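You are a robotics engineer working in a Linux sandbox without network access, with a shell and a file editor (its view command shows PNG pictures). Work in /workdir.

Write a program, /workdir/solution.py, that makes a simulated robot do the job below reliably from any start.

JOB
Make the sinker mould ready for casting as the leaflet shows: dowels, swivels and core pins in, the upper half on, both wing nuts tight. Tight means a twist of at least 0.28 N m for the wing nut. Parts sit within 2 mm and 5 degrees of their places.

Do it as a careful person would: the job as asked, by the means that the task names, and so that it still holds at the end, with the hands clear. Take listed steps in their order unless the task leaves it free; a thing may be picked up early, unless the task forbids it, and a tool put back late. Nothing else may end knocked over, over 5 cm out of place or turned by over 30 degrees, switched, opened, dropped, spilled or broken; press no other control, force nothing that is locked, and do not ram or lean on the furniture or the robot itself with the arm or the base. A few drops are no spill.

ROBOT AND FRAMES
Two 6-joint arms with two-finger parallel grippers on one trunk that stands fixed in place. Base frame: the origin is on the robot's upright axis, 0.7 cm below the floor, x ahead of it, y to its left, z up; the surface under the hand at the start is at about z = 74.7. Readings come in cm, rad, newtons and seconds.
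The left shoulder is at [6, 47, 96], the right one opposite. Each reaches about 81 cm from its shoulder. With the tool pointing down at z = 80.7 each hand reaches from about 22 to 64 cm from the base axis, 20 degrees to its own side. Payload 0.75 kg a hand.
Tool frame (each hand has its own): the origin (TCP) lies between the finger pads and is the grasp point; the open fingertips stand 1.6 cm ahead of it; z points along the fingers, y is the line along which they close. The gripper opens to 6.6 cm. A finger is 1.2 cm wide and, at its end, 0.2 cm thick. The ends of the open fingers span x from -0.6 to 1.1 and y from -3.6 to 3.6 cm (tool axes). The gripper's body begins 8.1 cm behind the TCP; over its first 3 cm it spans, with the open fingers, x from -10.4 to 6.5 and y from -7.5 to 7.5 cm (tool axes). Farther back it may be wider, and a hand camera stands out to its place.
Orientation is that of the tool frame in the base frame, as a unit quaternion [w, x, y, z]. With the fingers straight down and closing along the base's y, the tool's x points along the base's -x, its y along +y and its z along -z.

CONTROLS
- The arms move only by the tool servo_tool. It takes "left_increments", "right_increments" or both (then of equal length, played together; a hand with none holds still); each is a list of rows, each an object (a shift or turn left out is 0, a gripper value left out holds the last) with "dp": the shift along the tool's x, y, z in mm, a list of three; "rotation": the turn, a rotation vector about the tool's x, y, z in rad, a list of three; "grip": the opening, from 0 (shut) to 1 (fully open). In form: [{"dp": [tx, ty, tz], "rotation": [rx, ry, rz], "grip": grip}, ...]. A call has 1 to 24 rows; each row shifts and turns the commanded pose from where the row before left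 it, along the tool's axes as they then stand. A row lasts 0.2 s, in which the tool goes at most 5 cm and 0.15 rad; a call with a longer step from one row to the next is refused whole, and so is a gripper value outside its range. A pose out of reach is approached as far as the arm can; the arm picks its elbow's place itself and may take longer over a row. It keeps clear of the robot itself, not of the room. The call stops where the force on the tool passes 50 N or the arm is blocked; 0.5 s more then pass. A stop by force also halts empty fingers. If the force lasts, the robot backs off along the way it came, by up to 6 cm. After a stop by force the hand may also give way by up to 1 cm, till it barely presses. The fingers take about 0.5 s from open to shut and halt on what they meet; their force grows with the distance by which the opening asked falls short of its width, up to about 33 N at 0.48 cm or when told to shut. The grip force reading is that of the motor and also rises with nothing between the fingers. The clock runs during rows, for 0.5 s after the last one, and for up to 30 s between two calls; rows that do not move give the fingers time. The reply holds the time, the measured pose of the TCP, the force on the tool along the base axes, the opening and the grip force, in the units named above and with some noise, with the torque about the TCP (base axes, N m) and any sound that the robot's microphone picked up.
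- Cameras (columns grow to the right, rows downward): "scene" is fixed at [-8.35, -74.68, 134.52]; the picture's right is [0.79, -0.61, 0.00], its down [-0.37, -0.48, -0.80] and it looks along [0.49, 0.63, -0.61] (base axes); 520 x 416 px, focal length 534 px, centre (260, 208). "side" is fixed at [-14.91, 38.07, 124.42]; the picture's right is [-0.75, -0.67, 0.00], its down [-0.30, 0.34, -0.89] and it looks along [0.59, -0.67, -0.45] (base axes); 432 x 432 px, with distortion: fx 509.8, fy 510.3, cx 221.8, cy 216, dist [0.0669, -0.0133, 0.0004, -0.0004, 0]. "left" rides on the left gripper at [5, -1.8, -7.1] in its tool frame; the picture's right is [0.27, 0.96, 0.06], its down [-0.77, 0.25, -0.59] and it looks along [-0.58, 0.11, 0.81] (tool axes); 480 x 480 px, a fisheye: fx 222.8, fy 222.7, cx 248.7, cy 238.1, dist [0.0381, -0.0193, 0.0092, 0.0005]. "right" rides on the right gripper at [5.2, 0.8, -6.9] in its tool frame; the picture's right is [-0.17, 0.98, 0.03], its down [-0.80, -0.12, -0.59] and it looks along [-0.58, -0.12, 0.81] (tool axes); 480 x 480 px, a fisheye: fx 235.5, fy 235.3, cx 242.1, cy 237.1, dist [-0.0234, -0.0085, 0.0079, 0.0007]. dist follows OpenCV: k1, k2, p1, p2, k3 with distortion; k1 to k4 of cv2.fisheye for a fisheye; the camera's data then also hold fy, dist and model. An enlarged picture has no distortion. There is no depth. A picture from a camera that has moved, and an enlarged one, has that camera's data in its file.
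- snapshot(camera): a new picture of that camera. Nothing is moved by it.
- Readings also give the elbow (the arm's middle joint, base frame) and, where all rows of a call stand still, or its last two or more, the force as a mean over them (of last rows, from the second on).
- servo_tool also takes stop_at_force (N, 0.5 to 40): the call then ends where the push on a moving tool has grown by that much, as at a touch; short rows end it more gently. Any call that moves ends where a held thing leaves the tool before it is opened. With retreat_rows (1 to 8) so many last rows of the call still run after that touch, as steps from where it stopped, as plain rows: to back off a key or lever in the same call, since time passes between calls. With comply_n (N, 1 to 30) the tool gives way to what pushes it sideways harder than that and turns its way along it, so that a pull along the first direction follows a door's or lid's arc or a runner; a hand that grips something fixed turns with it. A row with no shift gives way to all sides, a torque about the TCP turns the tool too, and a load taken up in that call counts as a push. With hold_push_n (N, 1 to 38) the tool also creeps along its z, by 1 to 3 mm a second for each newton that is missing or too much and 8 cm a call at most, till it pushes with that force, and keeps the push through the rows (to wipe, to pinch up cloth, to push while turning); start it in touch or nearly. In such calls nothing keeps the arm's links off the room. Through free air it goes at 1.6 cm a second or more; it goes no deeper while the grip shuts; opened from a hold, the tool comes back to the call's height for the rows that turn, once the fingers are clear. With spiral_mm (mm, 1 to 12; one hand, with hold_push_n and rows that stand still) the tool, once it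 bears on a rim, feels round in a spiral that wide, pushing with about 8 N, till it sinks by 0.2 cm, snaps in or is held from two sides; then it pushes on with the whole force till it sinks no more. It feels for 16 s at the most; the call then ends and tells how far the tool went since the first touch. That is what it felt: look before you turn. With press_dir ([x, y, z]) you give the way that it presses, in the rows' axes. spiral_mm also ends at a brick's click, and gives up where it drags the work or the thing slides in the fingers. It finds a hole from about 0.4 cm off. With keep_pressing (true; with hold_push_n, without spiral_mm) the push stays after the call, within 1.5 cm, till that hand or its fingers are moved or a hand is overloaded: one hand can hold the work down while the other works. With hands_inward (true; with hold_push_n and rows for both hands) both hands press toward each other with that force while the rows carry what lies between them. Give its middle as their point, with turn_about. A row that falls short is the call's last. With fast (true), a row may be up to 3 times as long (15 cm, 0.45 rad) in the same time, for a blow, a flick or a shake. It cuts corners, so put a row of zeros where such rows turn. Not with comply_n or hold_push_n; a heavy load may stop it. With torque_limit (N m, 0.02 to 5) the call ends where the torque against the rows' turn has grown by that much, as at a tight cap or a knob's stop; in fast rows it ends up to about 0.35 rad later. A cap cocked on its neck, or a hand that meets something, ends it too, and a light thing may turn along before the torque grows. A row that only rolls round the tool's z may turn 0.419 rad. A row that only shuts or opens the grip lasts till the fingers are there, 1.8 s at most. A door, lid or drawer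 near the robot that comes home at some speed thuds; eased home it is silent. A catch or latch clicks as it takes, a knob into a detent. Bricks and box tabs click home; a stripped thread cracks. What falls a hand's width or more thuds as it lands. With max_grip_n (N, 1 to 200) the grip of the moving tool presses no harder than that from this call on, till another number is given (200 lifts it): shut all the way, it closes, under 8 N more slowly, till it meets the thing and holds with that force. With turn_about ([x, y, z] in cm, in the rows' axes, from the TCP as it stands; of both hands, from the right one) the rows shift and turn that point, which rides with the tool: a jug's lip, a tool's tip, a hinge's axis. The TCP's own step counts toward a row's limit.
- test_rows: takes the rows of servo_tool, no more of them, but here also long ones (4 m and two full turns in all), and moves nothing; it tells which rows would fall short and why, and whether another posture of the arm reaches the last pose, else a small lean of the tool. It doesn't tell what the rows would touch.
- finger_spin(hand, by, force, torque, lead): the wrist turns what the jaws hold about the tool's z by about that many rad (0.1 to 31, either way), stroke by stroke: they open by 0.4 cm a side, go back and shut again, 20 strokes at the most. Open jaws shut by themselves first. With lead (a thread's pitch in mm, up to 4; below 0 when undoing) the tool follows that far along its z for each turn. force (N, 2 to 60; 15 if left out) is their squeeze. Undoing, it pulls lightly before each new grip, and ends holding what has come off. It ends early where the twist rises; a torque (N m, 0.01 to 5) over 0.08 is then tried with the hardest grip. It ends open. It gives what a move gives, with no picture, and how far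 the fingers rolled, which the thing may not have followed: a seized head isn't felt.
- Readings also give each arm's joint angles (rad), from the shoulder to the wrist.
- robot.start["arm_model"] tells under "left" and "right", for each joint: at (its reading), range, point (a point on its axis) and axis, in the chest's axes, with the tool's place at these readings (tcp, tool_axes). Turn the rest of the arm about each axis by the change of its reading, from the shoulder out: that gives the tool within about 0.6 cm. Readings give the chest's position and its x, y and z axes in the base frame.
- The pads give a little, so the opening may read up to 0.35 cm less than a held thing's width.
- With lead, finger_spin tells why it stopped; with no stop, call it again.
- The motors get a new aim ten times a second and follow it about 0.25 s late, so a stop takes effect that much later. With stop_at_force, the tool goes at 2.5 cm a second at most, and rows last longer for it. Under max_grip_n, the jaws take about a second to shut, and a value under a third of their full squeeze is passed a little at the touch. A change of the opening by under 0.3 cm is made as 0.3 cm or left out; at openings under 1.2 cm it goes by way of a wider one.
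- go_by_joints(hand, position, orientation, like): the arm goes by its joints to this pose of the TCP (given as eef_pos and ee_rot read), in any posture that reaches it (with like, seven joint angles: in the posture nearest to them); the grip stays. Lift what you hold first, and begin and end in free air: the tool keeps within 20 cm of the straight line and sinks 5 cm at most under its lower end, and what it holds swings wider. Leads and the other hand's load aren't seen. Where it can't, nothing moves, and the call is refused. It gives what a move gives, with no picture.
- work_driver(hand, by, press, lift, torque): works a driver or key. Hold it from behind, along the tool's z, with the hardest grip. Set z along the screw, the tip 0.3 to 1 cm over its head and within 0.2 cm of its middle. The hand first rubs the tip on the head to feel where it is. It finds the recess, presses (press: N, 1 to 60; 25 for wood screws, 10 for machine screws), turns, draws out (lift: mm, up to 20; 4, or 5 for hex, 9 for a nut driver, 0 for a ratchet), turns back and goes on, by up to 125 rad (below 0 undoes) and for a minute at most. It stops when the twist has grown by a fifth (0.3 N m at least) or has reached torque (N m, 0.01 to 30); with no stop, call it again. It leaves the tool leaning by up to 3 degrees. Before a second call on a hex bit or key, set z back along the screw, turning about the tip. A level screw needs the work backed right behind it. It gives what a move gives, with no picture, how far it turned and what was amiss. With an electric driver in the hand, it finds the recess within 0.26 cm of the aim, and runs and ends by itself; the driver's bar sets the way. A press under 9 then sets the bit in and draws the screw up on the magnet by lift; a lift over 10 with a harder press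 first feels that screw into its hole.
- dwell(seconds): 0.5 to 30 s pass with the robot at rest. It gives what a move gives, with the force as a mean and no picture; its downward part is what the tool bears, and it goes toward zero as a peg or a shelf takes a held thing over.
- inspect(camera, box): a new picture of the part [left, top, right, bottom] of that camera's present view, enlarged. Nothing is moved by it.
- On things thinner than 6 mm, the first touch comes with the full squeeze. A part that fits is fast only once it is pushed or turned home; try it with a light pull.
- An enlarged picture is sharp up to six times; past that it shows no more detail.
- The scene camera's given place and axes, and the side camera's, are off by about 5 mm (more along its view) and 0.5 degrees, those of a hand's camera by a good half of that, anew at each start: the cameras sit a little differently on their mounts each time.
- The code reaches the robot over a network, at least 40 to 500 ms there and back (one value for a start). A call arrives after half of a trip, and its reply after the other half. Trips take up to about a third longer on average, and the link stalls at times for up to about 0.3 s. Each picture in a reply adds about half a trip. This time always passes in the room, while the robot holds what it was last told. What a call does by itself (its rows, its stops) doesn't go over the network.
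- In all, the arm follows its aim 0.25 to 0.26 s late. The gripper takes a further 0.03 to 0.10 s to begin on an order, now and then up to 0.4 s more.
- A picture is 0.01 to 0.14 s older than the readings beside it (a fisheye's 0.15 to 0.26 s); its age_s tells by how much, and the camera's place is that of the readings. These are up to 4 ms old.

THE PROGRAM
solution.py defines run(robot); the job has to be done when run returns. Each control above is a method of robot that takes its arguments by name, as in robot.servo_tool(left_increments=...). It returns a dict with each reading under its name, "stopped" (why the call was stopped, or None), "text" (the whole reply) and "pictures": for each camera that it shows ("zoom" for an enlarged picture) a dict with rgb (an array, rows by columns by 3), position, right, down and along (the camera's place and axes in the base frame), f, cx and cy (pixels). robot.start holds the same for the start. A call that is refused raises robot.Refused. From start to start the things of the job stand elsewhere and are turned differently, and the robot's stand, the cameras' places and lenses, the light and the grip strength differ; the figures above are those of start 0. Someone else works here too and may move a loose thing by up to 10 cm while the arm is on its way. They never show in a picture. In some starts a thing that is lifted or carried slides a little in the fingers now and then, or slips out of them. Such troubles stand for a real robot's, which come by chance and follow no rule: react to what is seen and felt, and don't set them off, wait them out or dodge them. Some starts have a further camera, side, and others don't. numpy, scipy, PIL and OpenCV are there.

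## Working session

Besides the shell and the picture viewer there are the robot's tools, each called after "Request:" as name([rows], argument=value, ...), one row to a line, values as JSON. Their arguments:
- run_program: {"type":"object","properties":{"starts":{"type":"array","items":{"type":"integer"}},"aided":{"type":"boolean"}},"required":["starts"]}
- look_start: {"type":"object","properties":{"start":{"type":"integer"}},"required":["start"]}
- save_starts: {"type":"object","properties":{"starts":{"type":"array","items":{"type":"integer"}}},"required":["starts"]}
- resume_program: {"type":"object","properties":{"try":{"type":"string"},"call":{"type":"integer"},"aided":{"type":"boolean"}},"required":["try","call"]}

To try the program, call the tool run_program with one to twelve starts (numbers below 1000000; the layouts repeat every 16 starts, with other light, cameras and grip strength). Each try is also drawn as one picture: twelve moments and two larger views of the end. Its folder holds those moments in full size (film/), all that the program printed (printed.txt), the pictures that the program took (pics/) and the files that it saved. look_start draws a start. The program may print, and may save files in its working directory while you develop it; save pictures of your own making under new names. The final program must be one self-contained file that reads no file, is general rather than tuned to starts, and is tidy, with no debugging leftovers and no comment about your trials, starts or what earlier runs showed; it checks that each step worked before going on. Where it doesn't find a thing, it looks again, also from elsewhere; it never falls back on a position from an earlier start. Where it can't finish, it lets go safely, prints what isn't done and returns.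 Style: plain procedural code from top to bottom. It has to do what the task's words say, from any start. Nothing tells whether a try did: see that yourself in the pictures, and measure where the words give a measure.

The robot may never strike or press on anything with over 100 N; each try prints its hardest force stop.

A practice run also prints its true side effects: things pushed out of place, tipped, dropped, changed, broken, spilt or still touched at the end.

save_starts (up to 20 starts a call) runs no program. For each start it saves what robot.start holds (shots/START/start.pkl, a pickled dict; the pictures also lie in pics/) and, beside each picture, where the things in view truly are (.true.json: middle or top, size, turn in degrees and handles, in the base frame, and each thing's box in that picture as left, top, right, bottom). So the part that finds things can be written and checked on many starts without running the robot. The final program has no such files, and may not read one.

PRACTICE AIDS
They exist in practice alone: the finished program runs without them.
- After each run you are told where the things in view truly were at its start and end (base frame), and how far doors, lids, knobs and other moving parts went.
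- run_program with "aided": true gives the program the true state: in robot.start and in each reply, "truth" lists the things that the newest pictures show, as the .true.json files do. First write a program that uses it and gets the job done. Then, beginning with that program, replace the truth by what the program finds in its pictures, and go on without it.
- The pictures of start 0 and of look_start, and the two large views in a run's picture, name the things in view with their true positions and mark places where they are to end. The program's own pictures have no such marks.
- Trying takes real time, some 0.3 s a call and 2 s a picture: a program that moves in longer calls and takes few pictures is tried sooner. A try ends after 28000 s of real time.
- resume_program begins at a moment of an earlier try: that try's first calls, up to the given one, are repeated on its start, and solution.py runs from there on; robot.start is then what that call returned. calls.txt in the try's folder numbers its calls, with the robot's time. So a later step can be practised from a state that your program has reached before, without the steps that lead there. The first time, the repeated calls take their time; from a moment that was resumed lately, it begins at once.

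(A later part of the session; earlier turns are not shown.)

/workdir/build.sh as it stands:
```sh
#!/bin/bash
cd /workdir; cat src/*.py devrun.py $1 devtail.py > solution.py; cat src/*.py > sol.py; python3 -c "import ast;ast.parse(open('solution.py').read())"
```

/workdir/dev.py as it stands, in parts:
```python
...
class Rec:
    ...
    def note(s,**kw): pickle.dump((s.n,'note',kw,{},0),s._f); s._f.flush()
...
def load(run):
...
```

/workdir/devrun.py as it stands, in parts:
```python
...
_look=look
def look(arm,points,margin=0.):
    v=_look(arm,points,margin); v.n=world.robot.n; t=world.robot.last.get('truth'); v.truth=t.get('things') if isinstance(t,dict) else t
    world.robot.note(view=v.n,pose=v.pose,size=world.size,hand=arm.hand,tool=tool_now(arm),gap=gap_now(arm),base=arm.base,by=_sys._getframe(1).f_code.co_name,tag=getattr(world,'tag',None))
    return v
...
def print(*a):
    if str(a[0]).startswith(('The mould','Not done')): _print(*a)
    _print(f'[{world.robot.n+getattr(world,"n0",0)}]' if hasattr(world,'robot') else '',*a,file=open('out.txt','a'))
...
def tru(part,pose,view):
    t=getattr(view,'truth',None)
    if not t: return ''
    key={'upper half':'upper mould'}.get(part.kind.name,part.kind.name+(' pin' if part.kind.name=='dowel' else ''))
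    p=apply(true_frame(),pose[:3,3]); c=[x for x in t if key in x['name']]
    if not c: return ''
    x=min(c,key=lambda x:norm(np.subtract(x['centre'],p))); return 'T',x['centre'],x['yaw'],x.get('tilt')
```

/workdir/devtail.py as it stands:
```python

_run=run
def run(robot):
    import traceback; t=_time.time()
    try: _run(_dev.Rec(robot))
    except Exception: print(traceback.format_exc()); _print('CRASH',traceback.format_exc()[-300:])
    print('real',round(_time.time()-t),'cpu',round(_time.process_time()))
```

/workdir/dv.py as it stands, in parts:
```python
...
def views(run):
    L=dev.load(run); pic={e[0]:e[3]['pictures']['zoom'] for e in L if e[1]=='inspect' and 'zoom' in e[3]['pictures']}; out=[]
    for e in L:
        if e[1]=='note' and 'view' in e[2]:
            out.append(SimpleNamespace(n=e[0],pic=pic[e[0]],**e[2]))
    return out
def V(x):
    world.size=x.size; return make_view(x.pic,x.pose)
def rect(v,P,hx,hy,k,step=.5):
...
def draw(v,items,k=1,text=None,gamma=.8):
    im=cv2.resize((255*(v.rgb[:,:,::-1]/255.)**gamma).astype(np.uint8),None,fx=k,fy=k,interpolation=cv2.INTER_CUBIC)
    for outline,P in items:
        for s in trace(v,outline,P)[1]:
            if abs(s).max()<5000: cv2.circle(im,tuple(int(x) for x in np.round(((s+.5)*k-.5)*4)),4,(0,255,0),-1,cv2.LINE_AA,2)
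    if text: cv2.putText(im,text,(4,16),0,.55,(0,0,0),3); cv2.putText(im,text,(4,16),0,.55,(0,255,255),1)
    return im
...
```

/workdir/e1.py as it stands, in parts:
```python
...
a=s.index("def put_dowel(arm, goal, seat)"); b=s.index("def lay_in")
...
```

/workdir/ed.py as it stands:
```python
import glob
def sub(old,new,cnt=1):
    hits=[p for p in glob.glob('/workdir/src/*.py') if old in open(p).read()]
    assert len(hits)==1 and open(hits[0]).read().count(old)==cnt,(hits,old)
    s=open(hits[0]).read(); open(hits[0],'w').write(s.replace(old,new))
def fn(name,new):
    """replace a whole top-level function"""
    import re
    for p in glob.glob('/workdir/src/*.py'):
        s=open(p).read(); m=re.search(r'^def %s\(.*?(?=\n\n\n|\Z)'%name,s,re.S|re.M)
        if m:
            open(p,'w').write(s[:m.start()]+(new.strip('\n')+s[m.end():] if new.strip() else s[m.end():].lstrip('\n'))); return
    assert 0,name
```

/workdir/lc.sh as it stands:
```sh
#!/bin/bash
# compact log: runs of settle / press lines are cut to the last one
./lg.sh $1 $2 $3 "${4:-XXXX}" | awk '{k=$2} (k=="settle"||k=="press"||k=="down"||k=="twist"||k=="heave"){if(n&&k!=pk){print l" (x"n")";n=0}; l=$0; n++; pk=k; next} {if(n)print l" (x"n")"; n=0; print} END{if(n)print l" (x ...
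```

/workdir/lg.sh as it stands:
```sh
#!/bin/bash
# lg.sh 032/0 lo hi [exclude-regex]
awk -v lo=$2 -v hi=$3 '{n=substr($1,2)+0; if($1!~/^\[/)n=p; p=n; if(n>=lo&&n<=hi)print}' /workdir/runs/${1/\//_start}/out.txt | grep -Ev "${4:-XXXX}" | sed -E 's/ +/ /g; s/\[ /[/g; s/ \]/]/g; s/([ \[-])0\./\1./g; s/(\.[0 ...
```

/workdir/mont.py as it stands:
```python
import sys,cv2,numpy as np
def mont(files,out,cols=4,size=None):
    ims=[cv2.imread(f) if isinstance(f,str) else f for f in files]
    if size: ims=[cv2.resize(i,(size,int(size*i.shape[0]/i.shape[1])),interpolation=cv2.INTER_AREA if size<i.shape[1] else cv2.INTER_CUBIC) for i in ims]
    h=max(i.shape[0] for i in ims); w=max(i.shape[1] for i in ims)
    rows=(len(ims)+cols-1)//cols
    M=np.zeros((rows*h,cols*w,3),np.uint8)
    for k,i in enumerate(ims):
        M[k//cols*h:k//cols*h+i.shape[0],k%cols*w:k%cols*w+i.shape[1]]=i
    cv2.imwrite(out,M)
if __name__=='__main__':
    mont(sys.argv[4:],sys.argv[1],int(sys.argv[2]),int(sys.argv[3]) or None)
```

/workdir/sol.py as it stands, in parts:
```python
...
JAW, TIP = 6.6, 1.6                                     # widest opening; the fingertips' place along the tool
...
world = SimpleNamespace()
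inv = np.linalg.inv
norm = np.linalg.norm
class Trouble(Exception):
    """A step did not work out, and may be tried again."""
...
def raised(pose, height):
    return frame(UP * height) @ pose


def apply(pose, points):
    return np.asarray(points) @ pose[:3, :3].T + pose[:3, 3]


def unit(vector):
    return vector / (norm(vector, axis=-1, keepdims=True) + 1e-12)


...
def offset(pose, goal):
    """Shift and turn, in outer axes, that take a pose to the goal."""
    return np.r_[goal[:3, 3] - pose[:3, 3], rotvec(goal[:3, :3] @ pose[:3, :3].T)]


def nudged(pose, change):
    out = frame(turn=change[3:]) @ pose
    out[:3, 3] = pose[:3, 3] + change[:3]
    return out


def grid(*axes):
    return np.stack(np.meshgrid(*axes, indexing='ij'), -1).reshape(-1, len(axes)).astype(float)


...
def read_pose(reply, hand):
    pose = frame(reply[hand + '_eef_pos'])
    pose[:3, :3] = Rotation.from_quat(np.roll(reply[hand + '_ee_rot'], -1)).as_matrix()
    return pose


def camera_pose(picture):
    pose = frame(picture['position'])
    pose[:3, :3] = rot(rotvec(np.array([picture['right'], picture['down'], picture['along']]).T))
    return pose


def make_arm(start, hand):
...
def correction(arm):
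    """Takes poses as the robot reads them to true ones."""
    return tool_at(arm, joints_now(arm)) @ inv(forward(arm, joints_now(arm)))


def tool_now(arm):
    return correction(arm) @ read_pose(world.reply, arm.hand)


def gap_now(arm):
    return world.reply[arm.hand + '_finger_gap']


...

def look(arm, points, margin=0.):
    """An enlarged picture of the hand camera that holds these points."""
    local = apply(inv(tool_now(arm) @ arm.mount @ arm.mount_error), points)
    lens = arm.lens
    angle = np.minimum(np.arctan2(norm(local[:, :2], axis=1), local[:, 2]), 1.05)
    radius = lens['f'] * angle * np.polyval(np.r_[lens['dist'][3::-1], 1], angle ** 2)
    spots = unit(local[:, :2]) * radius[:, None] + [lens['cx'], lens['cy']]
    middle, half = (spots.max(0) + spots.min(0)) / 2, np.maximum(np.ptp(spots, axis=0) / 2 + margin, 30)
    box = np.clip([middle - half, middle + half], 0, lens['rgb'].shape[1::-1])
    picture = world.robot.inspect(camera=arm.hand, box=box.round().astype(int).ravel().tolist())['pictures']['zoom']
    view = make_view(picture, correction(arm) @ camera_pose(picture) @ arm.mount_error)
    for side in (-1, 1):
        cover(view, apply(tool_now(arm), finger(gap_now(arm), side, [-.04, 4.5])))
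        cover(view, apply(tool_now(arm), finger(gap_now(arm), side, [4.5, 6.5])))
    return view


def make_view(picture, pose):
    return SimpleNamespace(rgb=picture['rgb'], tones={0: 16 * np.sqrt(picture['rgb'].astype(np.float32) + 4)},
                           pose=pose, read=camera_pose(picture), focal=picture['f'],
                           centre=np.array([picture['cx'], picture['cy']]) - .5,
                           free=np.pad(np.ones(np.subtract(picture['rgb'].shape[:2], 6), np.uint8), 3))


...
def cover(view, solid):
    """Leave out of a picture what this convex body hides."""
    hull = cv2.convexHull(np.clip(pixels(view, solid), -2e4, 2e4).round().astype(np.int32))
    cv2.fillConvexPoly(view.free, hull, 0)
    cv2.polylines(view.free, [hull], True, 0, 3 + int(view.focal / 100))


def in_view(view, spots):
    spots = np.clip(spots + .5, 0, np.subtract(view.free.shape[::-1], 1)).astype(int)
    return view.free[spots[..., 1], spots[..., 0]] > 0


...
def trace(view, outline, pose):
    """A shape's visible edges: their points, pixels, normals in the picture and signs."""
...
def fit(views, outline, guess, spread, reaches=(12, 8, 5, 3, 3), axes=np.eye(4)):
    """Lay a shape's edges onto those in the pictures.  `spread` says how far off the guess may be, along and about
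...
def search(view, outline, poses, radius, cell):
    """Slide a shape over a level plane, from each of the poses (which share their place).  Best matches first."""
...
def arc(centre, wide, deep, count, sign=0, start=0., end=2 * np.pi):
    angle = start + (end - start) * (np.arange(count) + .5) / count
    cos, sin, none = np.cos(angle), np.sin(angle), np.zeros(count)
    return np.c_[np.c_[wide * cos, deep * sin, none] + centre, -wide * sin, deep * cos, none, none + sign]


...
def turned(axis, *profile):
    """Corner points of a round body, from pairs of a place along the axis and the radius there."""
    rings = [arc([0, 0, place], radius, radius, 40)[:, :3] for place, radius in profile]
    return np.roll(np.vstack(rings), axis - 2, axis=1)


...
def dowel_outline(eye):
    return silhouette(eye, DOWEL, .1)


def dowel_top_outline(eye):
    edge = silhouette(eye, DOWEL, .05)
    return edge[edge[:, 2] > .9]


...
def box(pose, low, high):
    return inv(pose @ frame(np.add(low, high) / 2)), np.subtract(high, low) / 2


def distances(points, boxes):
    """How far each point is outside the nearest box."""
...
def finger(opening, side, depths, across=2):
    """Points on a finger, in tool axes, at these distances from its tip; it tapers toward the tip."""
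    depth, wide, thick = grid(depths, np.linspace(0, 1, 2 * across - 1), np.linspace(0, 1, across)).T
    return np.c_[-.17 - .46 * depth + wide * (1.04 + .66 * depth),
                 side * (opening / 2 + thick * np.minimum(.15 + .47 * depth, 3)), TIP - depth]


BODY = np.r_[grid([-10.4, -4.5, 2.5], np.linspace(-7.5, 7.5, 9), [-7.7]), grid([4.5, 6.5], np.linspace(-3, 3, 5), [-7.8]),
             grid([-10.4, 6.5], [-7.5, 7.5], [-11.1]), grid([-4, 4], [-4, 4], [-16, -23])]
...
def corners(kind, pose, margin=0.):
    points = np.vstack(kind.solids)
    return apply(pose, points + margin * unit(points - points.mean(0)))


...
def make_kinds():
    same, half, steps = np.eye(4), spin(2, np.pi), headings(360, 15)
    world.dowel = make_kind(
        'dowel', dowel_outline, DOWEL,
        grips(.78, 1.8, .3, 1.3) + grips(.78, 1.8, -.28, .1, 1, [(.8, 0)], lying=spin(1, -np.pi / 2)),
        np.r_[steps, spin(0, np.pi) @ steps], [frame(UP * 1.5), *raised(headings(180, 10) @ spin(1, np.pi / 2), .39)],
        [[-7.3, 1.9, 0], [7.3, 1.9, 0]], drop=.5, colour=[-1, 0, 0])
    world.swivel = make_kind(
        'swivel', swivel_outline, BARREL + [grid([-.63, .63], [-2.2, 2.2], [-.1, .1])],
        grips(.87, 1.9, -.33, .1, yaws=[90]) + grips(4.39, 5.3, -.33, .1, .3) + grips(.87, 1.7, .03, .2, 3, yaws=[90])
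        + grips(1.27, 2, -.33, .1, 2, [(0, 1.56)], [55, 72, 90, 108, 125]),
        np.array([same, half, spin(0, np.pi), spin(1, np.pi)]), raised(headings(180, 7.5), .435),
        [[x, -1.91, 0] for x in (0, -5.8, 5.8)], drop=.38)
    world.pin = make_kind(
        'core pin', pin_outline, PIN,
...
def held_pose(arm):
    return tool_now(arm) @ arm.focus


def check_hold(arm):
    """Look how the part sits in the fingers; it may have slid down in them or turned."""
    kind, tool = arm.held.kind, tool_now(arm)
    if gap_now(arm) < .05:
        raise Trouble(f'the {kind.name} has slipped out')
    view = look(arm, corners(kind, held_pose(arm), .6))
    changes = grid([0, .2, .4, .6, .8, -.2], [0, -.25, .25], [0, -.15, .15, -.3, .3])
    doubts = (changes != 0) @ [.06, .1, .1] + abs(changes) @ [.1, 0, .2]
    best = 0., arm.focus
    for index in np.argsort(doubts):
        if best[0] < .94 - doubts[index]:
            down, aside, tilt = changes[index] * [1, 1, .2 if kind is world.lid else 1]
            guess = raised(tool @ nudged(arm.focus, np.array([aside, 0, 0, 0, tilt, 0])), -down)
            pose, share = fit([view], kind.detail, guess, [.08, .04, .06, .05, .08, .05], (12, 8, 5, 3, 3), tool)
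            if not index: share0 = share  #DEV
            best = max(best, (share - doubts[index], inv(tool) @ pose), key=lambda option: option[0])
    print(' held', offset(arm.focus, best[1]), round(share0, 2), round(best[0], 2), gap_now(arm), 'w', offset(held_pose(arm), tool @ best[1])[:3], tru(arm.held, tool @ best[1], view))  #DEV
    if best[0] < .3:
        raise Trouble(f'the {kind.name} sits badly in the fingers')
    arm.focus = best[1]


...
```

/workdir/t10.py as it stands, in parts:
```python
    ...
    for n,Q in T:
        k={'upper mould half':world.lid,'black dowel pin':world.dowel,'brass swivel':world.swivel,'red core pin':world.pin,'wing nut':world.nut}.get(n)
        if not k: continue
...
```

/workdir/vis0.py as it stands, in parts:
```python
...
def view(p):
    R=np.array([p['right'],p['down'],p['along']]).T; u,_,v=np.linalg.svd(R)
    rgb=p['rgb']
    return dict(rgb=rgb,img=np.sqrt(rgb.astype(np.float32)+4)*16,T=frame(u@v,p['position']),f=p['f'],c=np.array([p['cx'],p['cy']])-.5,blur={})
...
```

```bash
cd /workdir && cat > t1.py <<'EOF'
from dv import *
import re,collections
for run in glob.glob('runs/03[235]_start*'):
    L=dev.load(run); st=L[0][3]
    if 'arm_model' not in st: continue
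    arms={h:make_arm(st,h) for h in ('left','right')}; last=None
    for e in L:
        if e[1]=='servo_tool' and "meet" in e[3].get('text',''):
            h='left' if 'left_increments' in e[2] else 'right'; P=read_pose(e[3],h)
            if last is not None and norm(P-last)<.6: continue
            last=P; B=apply(P,BODY); d=distances(B,[box(np.eye(4),[-50,-80,0],[14,80,90])]); i=d.argmin()
            print(run[5:],e[0],h,P[:3,3],'z',P[:3,2].round(2),'d %.1f'%d[i],BODY[i],B[i].round(1),re.search(r'would meet ([^;]*)',e[3]['text']).group(1))
EOF
python3 t1.py | cut -c1-170 | head -30; ./lc.sh 035/3 774 991 "mould|convey|seen|STOP|held" | cut -c1-140
```

```text
033_start1 528 right [ 18.02 -38.88  86.94] z [-0.39 -0.19 -0.9 ] d 5.3 [ 2.5  7.5 -7.7] [ 17.9 -30.1  93.6] the robot's body
033_start9 1076 left [19.91 39.6  84.72] z [-0.41  0.06 -0.91] d 5.4 [ 6.5 -3.  -7.8] [16.7 37.7 94.6] the robot's body
035_start3 497 left [33.69  2.54 79.67] z [ 0.56 -0.13 -0.82] d 3.6 [-10.4   7.5 -11.1] [17.6 -1.8 82.9] the robot's body
035_start3 532 left [33.65  1.81 78.99] z [ 0.56 -0.13 -0.82] d 3.5 [-10.4   7.5 -11.1] [17.5 -2.2 82.2] the robot's body
035_start3 752 right [33.66  0.25 79.95] z [ 0.57  0.17 -0.8 ] d 3.5 [-10.4  -7.5 -11.1] [17.5  4.5 83.2] the robot's body
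035_start3 862 right [32.51 -9.35 81.23] z [ 0.56  0.19 -0.81] d 2.5 [-10.4  -7.5 -11.1] [16.5 -5.  84.9] the robot's body
035_start9 880 right [ 20.56 -46.07  86.51] z [-0.37 -0.06 -0.93] d 6.9 [ 6.5 -3.  -7.8] [ 17.3 -42.8  96. ] the robot's body
[774] PLAN swivel right .57 final .86 [1.24 .81 1.54 -.98 .59 1.78] [.91 1.08 .84 -.69 .93 1.42] [5.7 -2.2]
[783] settle [.038 .004 -.046] [-.4 -.7 -.2] -.3 (x4)
[784] gripped .72 .86 [-.036 .037 -.03] [-.012 -. .017 .009 .011 .008]
[795] settle [.052 -.013 .004] [. -. .2] -1.3 (x6)
[795] release [-.052 .013 .366 -.001 .001 -.004] .32
[800] sits swivel [-.037 -.212 . .001 .233 .018] .73 (T [54.1 -3.4 76.3] 85.0 12)
[808] PLAN swivel right 16.63 relay 4.32 [.52 1.04 1.21 1.47 .78 -1.99] [.63 .7 1.96 1.42 .75 -2.39] [15.3 -21.9]
[823] settle [-.176 .01 -.503] [-.1 -. -.2] 1.7 (x10)
[824] gripped 5.1 4.32 [-.374 -.085 -.398] [.17 .083 .52 -.004 .01 .007]
[824] TROUBLE the fingers missed the swivel
[830] sits swivel [-.032 -.214 -.001 .006 .231 .015] .85 (T [54.1 -3.4 76.3] 85.0 12)
[839] PLAN swivel right 17.87 relay 4.32 [.52 1.04 1.21 1.47 .77 -2.] [.63 .7 1.96 1.42 .75 -2.39] [15.3 -21.9]
[847] settle [.018 -.016 -.056] [-.1 -.5 -.2] .7 (x3)
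[848] gripped 4.15 4.32 [-.058 -.016 -.011] [-.007 .109 .063 .006 .01 -.002]
[858] settle [.104 -.022 -.1] [.1 .3 -.1] 4.8 (x5)
[861] PLAN swivel right .53 final .86 [1.17 .6 2.03 -1.46 .45 -.87] [.92 1.08 .87 -.7 .92 -1.7] [5.7 -2.6]
[880] settle [.157 -1.009 -5.916] [1.7 -1.5 6.7] 1.3 (x14)
[881] gripped 1.83 .86 [4.275 .284 -4.206] [-.157 1.009 5.916 -.029 .026 -.116]
[881] TROUBLE the fingers missed the swivel
[885] PLAN swivel right .55 final .86 [.83 1.08 .97 .25 1.63 .52] [.92 1.08 .87 -.7 .92 -1.7] [5.7 -2.6]
[894] settle [.035 .027 -.085] [.1 . .] -.3 (x4)
[895] gripped .72 .86 [.057 .044 -.063] [-.002 -.052 .106 -.003 -.002 .]
[906] settle [.01 .056 .033] [-. .1 .] 6.4 (x5)
[906] release [-.01 -.056 .297 .001 -.001 -.001] .28
[911] sits swivel [-.036 -.008 -.001 -. -.044 -.008] .61 (T [54.3 -3.4 76.3] -97.0 0)
[911] PLAN core pin right .89 final 1.38 [.4 1.07 .87 -.3 .89 -.98] [.78 1.04 .85 .14 .88 -2.24] [3.3 -5.7]
[922] settle [-.027 -.084 -.074] [-.7 . -.4] .1 (x7)
[923] gripped .0 1.38 [.045 -.099 -.039] [.007 .256 .437 .019 .002 .006]
[923] TROUBLE the fingers missed the core pin
[926] PLAN core pin right .9 final 1.38 [.4 1.08 .86 -.4 .94 2.21] [.79 1.03 .88 .04 .79 .98] [3.4 -4.2]
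[936] settle [-.037 -.049 .002] [-. -.2 -.] .2 (x5)
[937] gripped 1.33 1.38 [-.036 .043 .025] [.037 -.012 -.192 .002 .002 .008]
[978] settle [.067 -.025 -.145] [-1.6 .4 .2] 5.7 (x31)
[978] release [-.067 -.035 .195 .027 -.008 -.003] .0
[983] sits core pin [-.062 -.042 -.001 -.003 . -.008] .96 (T [54.7 -.6 76.3] -97.0 45)
[991] PLAN core pin right 1.35 relay 1.38 [.63 .85 1.28 -.03 .97 .58] [1.06 .94 1.1 .03 .95 -1.93] [2.2 -22.4]
```

```bash
cd /workdir && grep -h "sits swivel" runs/03[35]_*/out.txt | sed -E 's/ +/ /g; s/\[ /[/g' | awk '{printf "%s,%s r%s y%s s%s T%s | ",$4,$5,$8,$9,$10,$NF}' | tr -d '[])' | sed -E 's/([ ,ry-])0\./\1./g' | cut -c1-3000; cat > t2.py <<'EOF'
from dv import *
import collections
def small(x,dist,res):
    p=dict(x.pic); rgb=x.pic['rgb']; k=min(1,res*dist/p['f'])
    p.update(rgb=cv2.resize(rgb,None,fx=k,fy=k,interpolation=cv2.INTER_AREA),f=p['f']*k,cx=p['cx']*k,cy=p['cy']*k)
    world.size=x.size; v=make_view(p,x.pose)
    if hasattr(x,'tool'):
      for side in (-1,1):
        cover(v,apply(x.tool,finger(x.gap,side,[-.04,4.5]))); cover(v,apply(x.tool,finger(x.gap,side,[4.5,6.5])))
    return v
def hold(view,outline,tool,focus):
    changes = grid([0, .2, .4, .6, .8, -.2], [0, -.25, .25], [0, -.15, .15, -.3, .3])
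    doubts = (changes != 0) @ [.06, .1, .1] + abs(changes) @ [.1, 0, .2]
    best = 0., focus
    for index in np.argsort(doubts):
        if best[0] < .94 - doubts[index]:
            down, aside, tilt = changes[index]
            guess = raised(tool @ nudged(focus, np.array([aside, 0, 0, 0, tilt, 0])), -down)
            pose, share = fit([view], outline, guess, [.08, .04, .06, .05, .08, .05], (12, 8, 5, 3, 3), tool)
            if not index: s0=share
            best = max(best, (share - doubts[index], inv(tool) @ pose), key=lambda option: option[0])
    return s0,best[0],tool@best[1]
if __name__=='__main__':
  S=collections.defaultdict(list)
  for run in glob.glob('runs/03[35]_start*'):
    L=dev.load(run); fits={}
    for e in L:
        if e[1]=='note' and 'fit' in e[2]: fits.setdefault(e[2]['fit'],[]).append(e[2])
    for x in views(run):
        if x.by=='check_hold' and x.n in fits and fits[x.n][0]['outline']!='lid_outline':
            f=fits[x.n][0]; d=norm(f['pose'][:3,3]-x.pose[:3,3]); R=[hold(small(x,d,res),getattr(sol,f['outline']),x.tool,inv(x.tool)@f['pose']) for res in (999,70,45)]
            S[f['outline']].append([r[0] for r in R]+[x.pic['f']/d])
            o=[offset(f['pose'],r[2]) for r in R]
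            if max(abs(np.array(o)*[1,1,1,2,2,2]).max(1))>.12: print(run[5:],x.n,f['outline'][:5],*['| %.2f %.2f dz%.2f a%.2f'%(r[0],r[1],k[2],norm(k[3:])) for r,k in zip(R,o)])
  for k,v in S.items(): print(k,len(v),np.median(v,0),np.percentile(v,10,0))
EOF
python3 t2.py
```

```text
-.005,.001 r-.007 y.021 s0.92 T0 | .028,-.013 r-.001 y-.008 s0.85 T0 | -.027,.058 r.008 y.001 s0.95 T0 | .018,-.09 r.01 y.008 s0.8 T0 | -.005,-.105 r-.01 y.007 s0.84 T0 | -.032,-.161 r.01 y-.001 s0.7 T0 | .02,.21 r.005 y-.032 s0.83 T0 | -.007,.046 r-.127 y-.003 s0.74 T0 | -.039,-.066 r-.005 y.02 s T0 | .048,.037 r.011 y-.003 s0.88 T0 | .014,-.074 r.238 y.006 s0.97 T14 | -.14,-.19 r.235 y.005 s0.95 T14 | -.014,-.093 r-.035 y.019 s0.87 T0 | .003,-.068 r.232 y.005 s0.96 T14 | .042,.037 r.039 y-.006 s0.78 T0 | -.014,-.089 r.243 y.001 s0.9 T14 | -.02,-.079 r-.028 y.022 s0.88 T0 | .043,.039 r.029 y-.007 s0.86 T0 | -.001,-.06 r.236 y.004 s0.92 T14 | -.02,-.074 r-.002 y.036 s0.84 T0 | .028,.026 r.026 y-.007 s0.81 T0 | .006,-.013 r-.002 y.041 s0.89 T0 | .002,-.106 r-.003 y-.027 s0.89 T0 | .013,-.09 r-.006 y.037 s0.85 T0 | .012,-.012 r.001 y.021 s0.77 T0 | -.03,-.043 r.019 y.026 s0.89 T0 | -.006,-.099 r-. y-.026 s0.87 T0 | .019,-.019 r-.011 y.034 s0.82 T0 | .012,-.098 r-.02 y.027 s0.84 T0 | .035,-.147 r-.009 y-.026 s0.86 T0 | .025,-.012 r-.012 y.032 s0.79 T0 | .022,-.087 r-.011 y.029 s0.79 T0 | .017,-.119 r-.004 y-.035 s0.86 T0 | .003,-.003 r.001 y-.019 s0.72 T0 | -.013,.057 r.011 y-.005 s0.79 T0 | -.037,-.212 r.233 y.018 s0.73 T12 | -.032,-.214 r.231 y.015 s0.85 T12 | -.036,-.008 r-.044 y-.008 s0.61 T0 | -.015,-.02 r-.006 y-.023 s0.74 T0 | -.032,-.022 r.005 y-.008 s0.72 T0 | .007,.058 r-.004 y-.005 s0.7 T0 | -.015,-.023 r-.002 y-.022 s0.68 T0 | -.032,-.016 r.005 y-.008 s0.73 T0 | .003,.057 r-.003 y-.007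 s0.68 T0 | -.041,-.034 r-.007 y-.026 s0.63 T0 | -.036,-.018 r.003 y-.006 s0.7 T0 | .004,.059 r-.003 y-.005 s0.69 T0 | 
035_start13 143 dowel | 0.83 0.92 dz-0.19 a0.03 | 0.67 0.81 dz-0.19 a0.04 | 0.71 0.79 dz-0.38 a0.08
035_start16 181 dowel | 0.64 0.64 dz0.00 a0.00 | 0.62 0.68 dz-0.23 a0.04 | 0.69 0.69 dz0.00 a0.00
035_start16 317 dowel | 0.83 0.83 dz0.00 a0.00 | 0.67 0.67 dz-0.00 a0.00 | 0.50 0.50 dz-0.20 a0.01
035_start16 335 dowel | 0.75 0.75 dz0.00 a0.00 | 0.67 0.67 dz-0.00 a0.00 | 0.50 0.50 dz-0.20 a0.01
035_start16 465 swive | 0.39 0.90 dz0.15 a0.02 | 0.81 0.89 dz0.16 a0.02 | 0.88 0.88 dz0.03 a0.03
033_start5 343 swive | 0.39 0.39 dz-0.00 a0.01 | 0.45 0.45 dz0.00 a0.02 | 0.52 0.58 dz0.10 a0.03
033_start5 380 swive | 0.43 0.87 dz0.07 a0.02 | 0.47 0.88 dz0.07 a0.02 | 0.99 0.99 dz0.03 a0.02
033_start5 688 pin_e | 0.32 0.32 dz0.00 a0.00 | 0.33 0.42 dz0.08 a0.01 | 0.37 0.46 dz0.08 a0.00
033_start5 721 pin_e | 0.48 0.57 dz0.01 a0.19 | 0.48 0.57 dz0.01 a0.19 | 0.57 0.70 dz0.20 a0.30
033_start5 723 pin_e | 0.63 0.66 dz-0.20 a0.03 | 0.63 0.66 dz-0.20 a0.03 | 0.80 0.80 dz0.00 a0.00
035_start3 379 dowel | 0.74 0.78 dz0.18 a0.03 | 0.76 0.83 dz0.18 a0.03 | 0.81 0.92 dz0.18 a0.03
035_start3 939 pin_e | 0.81 0.81 dz0.01 a0.02 | 0.78 0.88 dz0.18 a0.05 | 0.92 0.92 dz0.00 a0.00
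035_start3 1026 pin_e | 0.69 0.92 dz0.15 a0.01 | 0.71 0.92 dz0.15 a0.01 | 0.97 0.97 dz0.02 a0.00
033_start0 185 dowel | 0.50 0.59 dz-0.19 a0.03 | 0.58 0.58 dz0.00 a0.00 | 0.50 0.50 dz0.00 a0.00
033_start0 187 dowel | 0.67 0.67 dz-0.20 a0.02 | 0.67 0.67 dz-0.20 a0.01 | 0.50 0.50 dz-0.20 a0.01
035_start9 609 dowel | 0.65 0.72 dz-0.21 a0.14 | 0.92 0.92 dz-0.00 a0.00 | 0.88 0.88 dz-0.00 a0.00
dowel_outline 91 [  0.909   0.938   0.971 152.435] [  0.75    0.765   0.812 107.502]
swivel_outline 42 [ 0.963  0.965  0.981 84.992] [ 0.582  0.815  0.877 77.496]
pin_ends_outline 32 [ 0.892  0.903  0.971 71.213] [ 0.42   0.433  0.475 36.681]
nut_outline 17 [ 0.894  0.926  0.932 96.49 ] [ 0.844  0.89   0.899 92.173]
```

```bash
cd /workdir && cat > t3.py <<'EOF'
from t2 import *
ims=[]
for r,n in [('035_start13',143),('035_start16',181),('035_start16',317),('035_start3',379),('035_start3',161),('033_start0',185),('035_start16',465),('035_start3',939)]:
    run='runs/'+r; L=dev.load(run); f=[e[2] for e in L if e[1]=='note' and e[2].get('fit')==n][0]; x=[x for x in views(run) if x.n==n][0]
    v=small(x,10,999); v.rgb=v.rgb.copy(); v.rgb[...,2]=np.where(v.free==0,np.minimum(v.rgb[...,2].astype(int)+35,255),v.rgb[...,2])
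    ims.append(draw(v,[(getattr(sol,f['outline']),f['pose'])],text=f'{r[4:]} {n}',gamma=.6))
mont(ims,'tmp/a.png',4,380)
EOF
python3 t3.py
```

```text
(no output)
```

View /workdir/tmp/a.png

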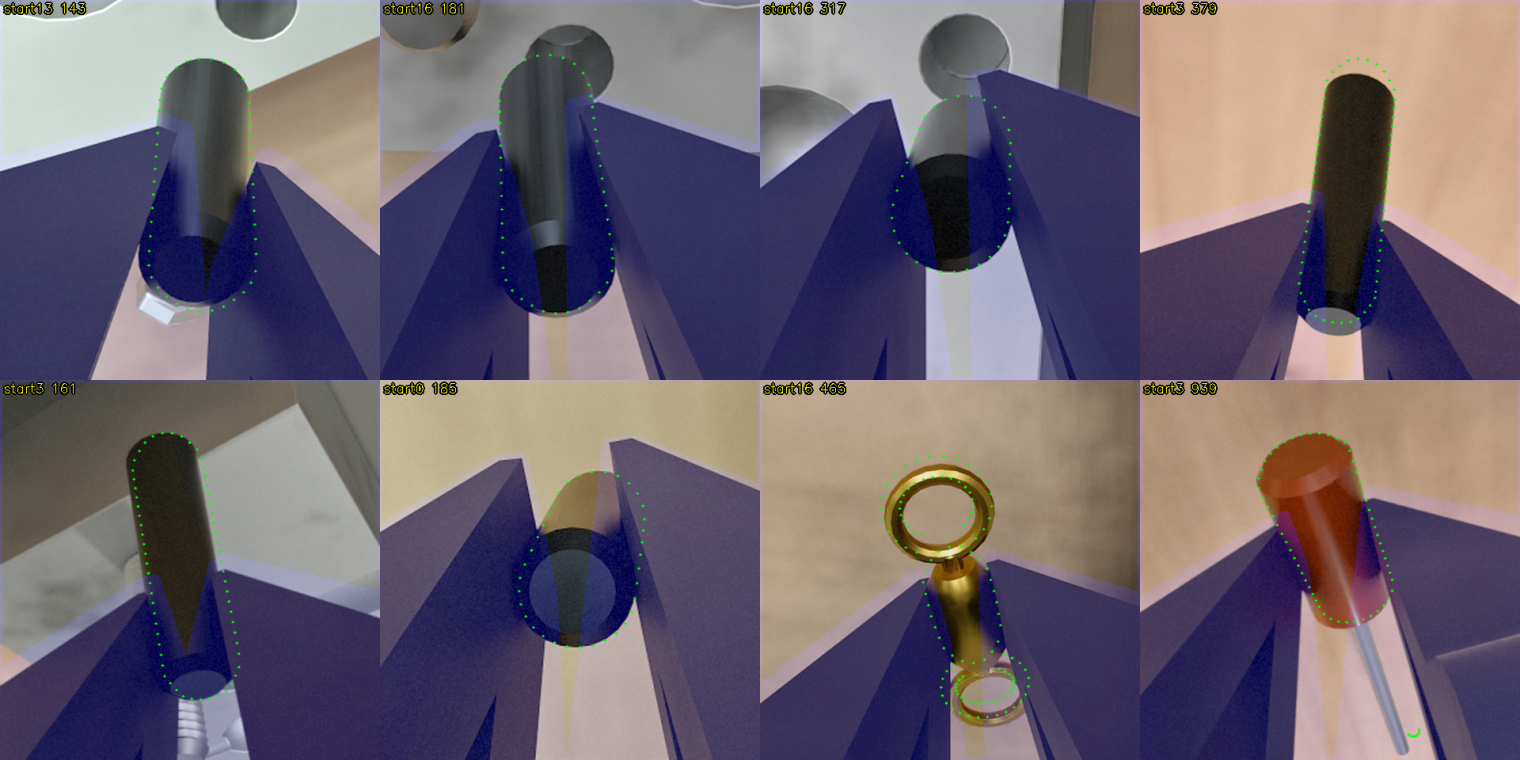

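```bash
cd /workdir && cat > e2.py <<'EOF'
from ed import *
sub("def look(arm, points, margin=0.):\n    \"\"\"An enlarged picture of the hand camera that holds these points.\"\"\"",
    "def look(arm, points, margin=0., past_fingers=True):\n    \"\"\"An enlarged picture of the hand camera that holds these points.\"\"\"")
sub("""    view = make_view(picture, correction(arm) @ camera_pose(picture) @ arm.mount_error)
    for side in (-1, 1):""","""    view = make_view(picture, correction(arm) @ camera_pose(picture) @ arm.mount_error, norm(local.mean(0)))
    for side in (-1, 1) if past_fingers else ():""")
fn('make_view','''
def make_view(picture, pose, distance):
    """A picture ready for measuring, with no more than 55 pixels to the cm at this distance."""
    scale = min(1., 55 * distance / picture['f'])
    rgb = cv2.resize(picture['rgb'], None, fx=scale, fy=scale, interpolation=cv2.INTER_AREA)
    return SimpleNamespace(rgb=rgb, tones={0: 16 * np.sqrt(rgb.astype(np.float32) + 4)}, pose=pose, read=camera_pose(picture),
                           focal=picture['f'] * scale, centre=np.array([picture['cx'], picture['cy']]) * scale - .5,
                           free=np.pad(np.ones(np.subtract(rgb.shape[:2], 6), np.uint8), 3))
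''')
fn('dowel_top_outline','''
def dowel_close_outline(eye):
    """With the chamfer on the near end, which shows from close by."""
    end = [arc([0, 0, z * np.sign(eye[2])], radius, radius, 20) for z, radius in ((1.5, .28), (1.3, .39))]
    return np.vstack([dowel_outline(eye)] + end * bool(abs(unit(eye)[2]) > .5))


def dowel_top_outline(eye):
    edge = dowel_close_outline(eye)
    return edge[edge[:, 2] > .5]
''')
sub("drop=.5, colour=[-1, 0, 0])","drop=.5, colour=[-1, 0, 0], detail=dowel_close_outline)")
sub('''def check_hold(arm):''','''def unhidden(arm, focus):
    """The outline of the held part, less what is behind the fingers."""
    def outline(eye):
        edge = arm.held.kind.detail(eye)
        rays = edge[:, None, :3] + unit(eye - edge[:, None, :3]) * np.arange(.1, 6, .15)[:, None]
        x, y, z = np.moveaxis(apply(focus, rays * world.size), -1, 0)
        depth, thick = TIP - z, abs(y) - gap_now(arm) / 2
        return edge[~((depth > 0) & (abs(x - .35 + .13 * depth) < .52 + .33 * depth) & (thick > .08) & (thick < .2 + .47 * depth)).any(1)]
    outline.__name__ = arm.held.kind.detail.__name__  #DEV
    return outline


def check_hold(arm):''')
sub("view = look(arm, corners(kind, held_pose(arm), .6))","view = look(arm, corners(kind, held_pose(arm), .6), past_fingers=False)\n    world.robot.note(guess=view.n, pose=held_pose(arm))  #DEV")
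sub("fit([view], kind.detail, guess, [.08, .04, .06, .05, .08, .05], (12, 8, 5, 3, 3), tool)","fit([view], unhidden(arm, inv(tool) @ guess), guess, [.08, .04, .06, .05, .08, .05], axes=tool)")
EOF
python3 e2.py; sed -i 's/^def look(arm,points,margin=0.):/def look(arm,points,margin=0.,past_fingers=True):/; s/v=_look(arm,points,margin);/v=_look(arm,points,margin,past_fingers);/; s/gap=gap_now(arm),base/gap=gap_now(arm),dist=norm(np.mean(points,0)-v.pose[:3,3]),base/' devrun.py
sed -i 's/return make_view(x.pic,x.pose)/return make_view(x.pic,x.pose,99)/' dv.py; ./build.sh x0.py
cat > t2.py <<'EOF'
from dv import *
import collections
def small(x,dist,mask=True):
    world.size=x.size; v=make_view(x.pic,x.pose,dist)
    if hasattr(x,'tool') and mask:
      for side in (-1,1):
        cover(v,apply(x.tool,finger(x.gap,side,[-.04,4.5]))); cover(v,apply(x.tool,finger(x.gap,side,[4.5,6.5])))
    return v
def hold(view,outline,x,focus):
    tool=x.tool; world.reply={'a_finger_gap':x.gap}; arm=SimpleNamespace(hand='a',held=SimpleNamespace(kind=SimpleNamespace(detail=outline)))
    changes = grid([0, .2, .4, .6, .8, -.2], [0, -.25, .25], [0, -.15, .15, -.3, .3])
    doubts = (changes != 0) @ [.06, .1, .1] + abs(changes) @ [.1, 0, .2]
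    best = 0., focus
    for index in np.argsort(doubts):
        if best[0] < .94 - doubts[index]:
            down, aside, tilt = changes[index]
            guess = raised(tool @ nudged(focus, np.array([aside, 0, 0, 0, tilt, 0])), -down)
            pose, share = fit([view], unhidden(arm,inv(tool)@guess), guess, [.08, .04, .06, .05, .08, .05], (12, 8, 5, 3, 3), tool)
            if not index: s0=share
            best = max(best, (share - doubts[index], inv(tool) @ pose), key=lambda option: option[0])
    return s0,best[0],tool@best[1]
def allfits(L):
    fits={}
    for e in L:
        if e[1]=='note' and 'fit' in e[2]: fits.setdefault(e[2]['fit'],[]).append(e[2])
    return fits
def tr(L,x,pose,key):
    t=[e[3].get('truth') for e in L if e[0]==x.n and e[1]=='inspect'][0]; t=t.get('things') if isinstance(t,dict) else t
    p=apply(inv(x.base),pose[:3,3]); c=[k for k in t or [] if key in k['name']]
    return min(c,key=lambda k:norm(np.subtract(k['centre'],p))) if c else None
if __name__=='__main__':
  S=collections.defaultdict(list); ims=[]; E=[]
  for run in glob.glob('runs/03[35]_start*'):
    L=dev.load(run); fits=allfits(L)
    for x in views(run):
        if x.by=='check_hold' and x.n in fits and fits[x.n][0]['outline']!='lid_outline':
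            f=fits[x.n][0]; d=norm(f['pose'][:3,3]-x.pose[:3,3]); ol=getattr(sol,f['outline'].replace('dowel_','dowel_close_')); v=small(x,d,False); r=hold(v,ol,x,inv(x.tool)@f['pose'])
            S[f['outline']].append(r[:2]); k=offset(f['pose'],r[2]); t=tr(L,x,r[2],{'d':'dowel pin','s':'swivel','p':'core','n':'wing'}[f['outline'][0]])
            tilt=np.degrees(np.arccos(abs(r[2][2,2]))); tt=t and min(t['tilt'],180-t['tilt'])
            if t and f['outline'][0]!='p': E.append(tilt-tt)
            if max(abs(k*[1,1,1,2,2,2]))>.14 or r[1]<.55 or t and f['outline'][0]!='p' and abs(tilt-tt)>3: ims.append(draw(V(x),[(ol,r[2])],text='%s:%d %.2f %.2f dz%.2f a%.2f t%d/%s'%(run[5:].replace('_start','/'),x.n,r[0],r[1],k[2],norm(k[3:]),tilt,tt)))
  for k,v in S.items(): print(k,len(v),np.median(v,0),np.percentile(v,10,0))
  print(np.mean(E),np.std(E),len(ims)); mont(ims[:24],'tmp/a.png',6,320)
EOF
python3 t2.py
```

```text
dowel_outline 91 [0.71 0.71] [0.625 0.625]
swivel_outline 42 [0.964 0.964] [0.757 0.86 ]
pin_ends_outline 32 [0.864 0.864] [0.472 0.481]
nut_outline 17 [0.891 0.891] [0.864 0.864]
-1.348807807506277 5.063262993862519 28
```

View /workdir/tmp/a.png

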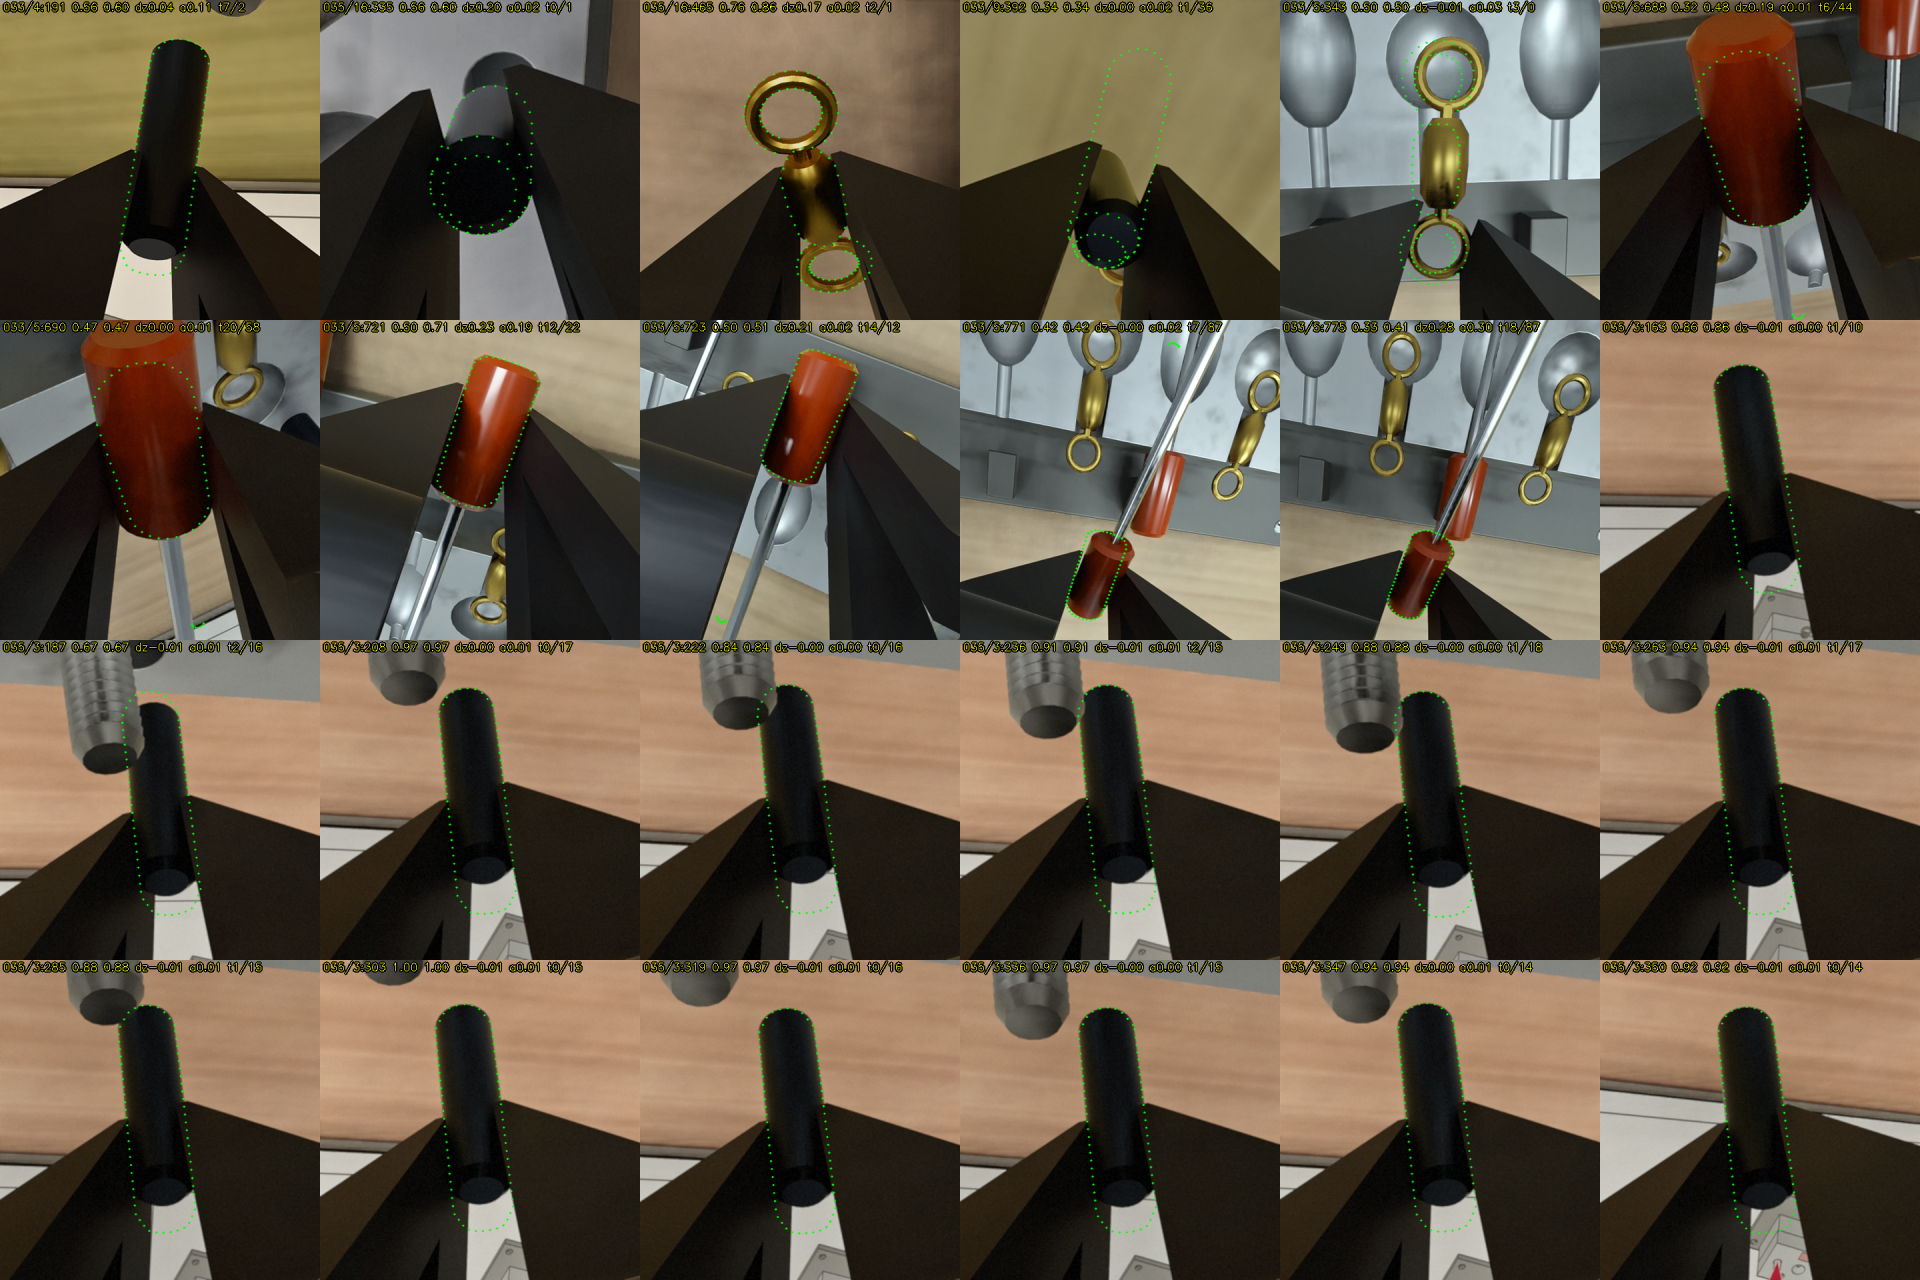

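```bash
cd /workdir && cat > e3.py <<'EOF'
from ed import *
fn('check_hold','''
def hold_in(view, arm, tool):
    """How a picture shows the part in the fingers, and how surely; it may have slid down in them or turned."""
    changes = grid([0, .25, .5, .8, -.2], [0, -.25, .25], [0, -.15, .15, -.3, .3])
    doubts = (changes != 0) @ [.05, .08, .08] + abs(changes) @ [.1, 0, .2]
    best, counts = (0., arm.focus), []
    for index in np.argsort(doubts):
        if best[0] < .94 - doubts[index]:
            down, aside, tilt = changes[index] * [1, 1, .2 if arm.held.kind is world.lid else 1]
            guess = raised(tool @ nudged(arm.focus, np.array([aside, 0, 0, 0, tilt, 0])), -down)
            outline = unhidden(arm, inv(tool) @ guess)
            pose, share = fit([view], outline, guess, [.08, .06, .06, .03, .06, .04], axes=tool)
            counts.append(in_view(view, trace(view, outline, pose)[1]).sum() + 1)
            if not index: world.share0 = share  #DEV
            best = max(best, (share * counts[-1] / counts[0] - doubts[index], inv(tool) @ pose), key=lambda option: option[0])
    return best


def check_hold(arm):
    """Look how the part sits in the fingers."""
    kind = arm.held.kind
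    if gap_now(arm) < .05:
        raise Trouble(f'the {kind.name} has slipped out')
    view = look(arm, corners(kind, held_pose(arm), .6), past_fingers=False)
    world.robot.note(guess=view.n, pose=held_pose(arm))  #DEV
    share, focus = hold_in(view, arm, tool_now(arm))
    print(' held', offset(arm.focus, focus), round(world.share0, 2), round(share, 2), gap_now(arm), 'w', offset(held_pose(arm), tool_now(arm) @ focus)[:3], tru(arm.held, tool_now(arm) @ focus, view))  #DEV
    world.robot.note(fit=view.n, outline=kind.detail.__name__, pose=tool_now(arm) @ focus, share=share + 1)  #DEV
    if share < .36:
        raise Trouble(f'the {kind.name} sits badly in the fingers')
    arm.focus = focus
''')
EOF
python3 e3.py; ./build.sh x0.py
cat > t4.py <<'EOF'
from t2 import *
import re
S=collections.defaultdict(list); ims=[]; E=[]; world.lid=None
changes = grid([0, .2, .4, .6, .8, -.2], [0, -.25, .25], [0, -.15, .15, -.3, .3]); D=np.sort((changes != 0) @ [.06, .1, .1] + abs(changes) @ [.1, 0, .2])
for run in sorted(glob.glob('runs/03[35]_start*')):
    L=dev.load(run); fits=allfits(L); first={}; g=False
    for l in open(run+'/out.txt'):
        if 'gripped' in l: g=True
        m=re.match(r'\[(\d+)\]  held \[([^\]]*)\]',l)
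        if m and g: first[int(m.group(1))]=np.array(m.group(2).split(),float); g=False
    for x in views(run):
        if x.by=='check_hold' and x.n in fits:
            F=fits[x.n]; f=F[0]
            if x.n in first: focus=nudged(inv(x.tool)@F[np.argmax([k['share'] for k in F]-D[:len(F)])]['pose'],-first[x.n])
            G=x.tool@focus; d=norm(G[:3,3]-x.pose[:3,3]); ol=getattr(sol,f['outline'].replace('dowel_','dowel_close_')); v=small(x,d,False)
            kind=SimpleNamespace(detail=ol); world.lid=kind if 'lid' in f['outline'] else None
            world.reply={'a_finger_gap':x.gap}; sh,focus=hold_in(v,SimpleNamespace(hand='a',focus=focus,held=SimpleNamespace(kind=kind)),x.tool); P=x.tool@focus
            S[f['outline']].append((world.share0,sh)); k=offset(G,P); t=tr(L,x,P,{'d':'dowel pin','s':'swivel','p':'core','n':'wing','l':'upper'}[f['outline'][0]])
            tilt=np.degrees(np.arccos(abs(P[2,2]))); tt=t and min(t['tilt'],180-t['tilt'])
            if t and f['outline'][0]!='p': E.append(tilt-tt)
            if (max(abs(k*[1,1,1,2,2,2]))>.2 or sh<.55 or t and f['outline'][0]!='p' and abs(tilt-tt)>3) and not ('3_start5' in run and x.n>680): ims.append(draw(V(x),[(ol,P)],text='%s:%d %.2f %.2f dz%.2f a%.2f t%d/%s'%(run[6:].replace('_start','/'),x.n,world.share0,sh,k[2],norm(k[3:]),tilt,tt)))
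for k,v in S.items(): print(k,len(v),np.median(v,0),np.percentile(v,10,0))
print(np.percentile(np.abs(E),[50,90,97]),len(ims)); mont(ims[:18],'tmp/a.png',6,300)
EOF
python3 t4.py
```

```text
dowel_outline 91 [0.695 0.696] [0.632 0.632]
swivel_outline 42 [0.964 0.964] [0.833 0.849]
pin_ends_outline 32 [0.88 0.88] [0.491 0.535]
lid_outline 24 [0.951 0.951] [0.709 0.709]
nut_outline 17 [0.906 0.906] [0.856 0.856]
[0.505 1.508 6.615] 11
```

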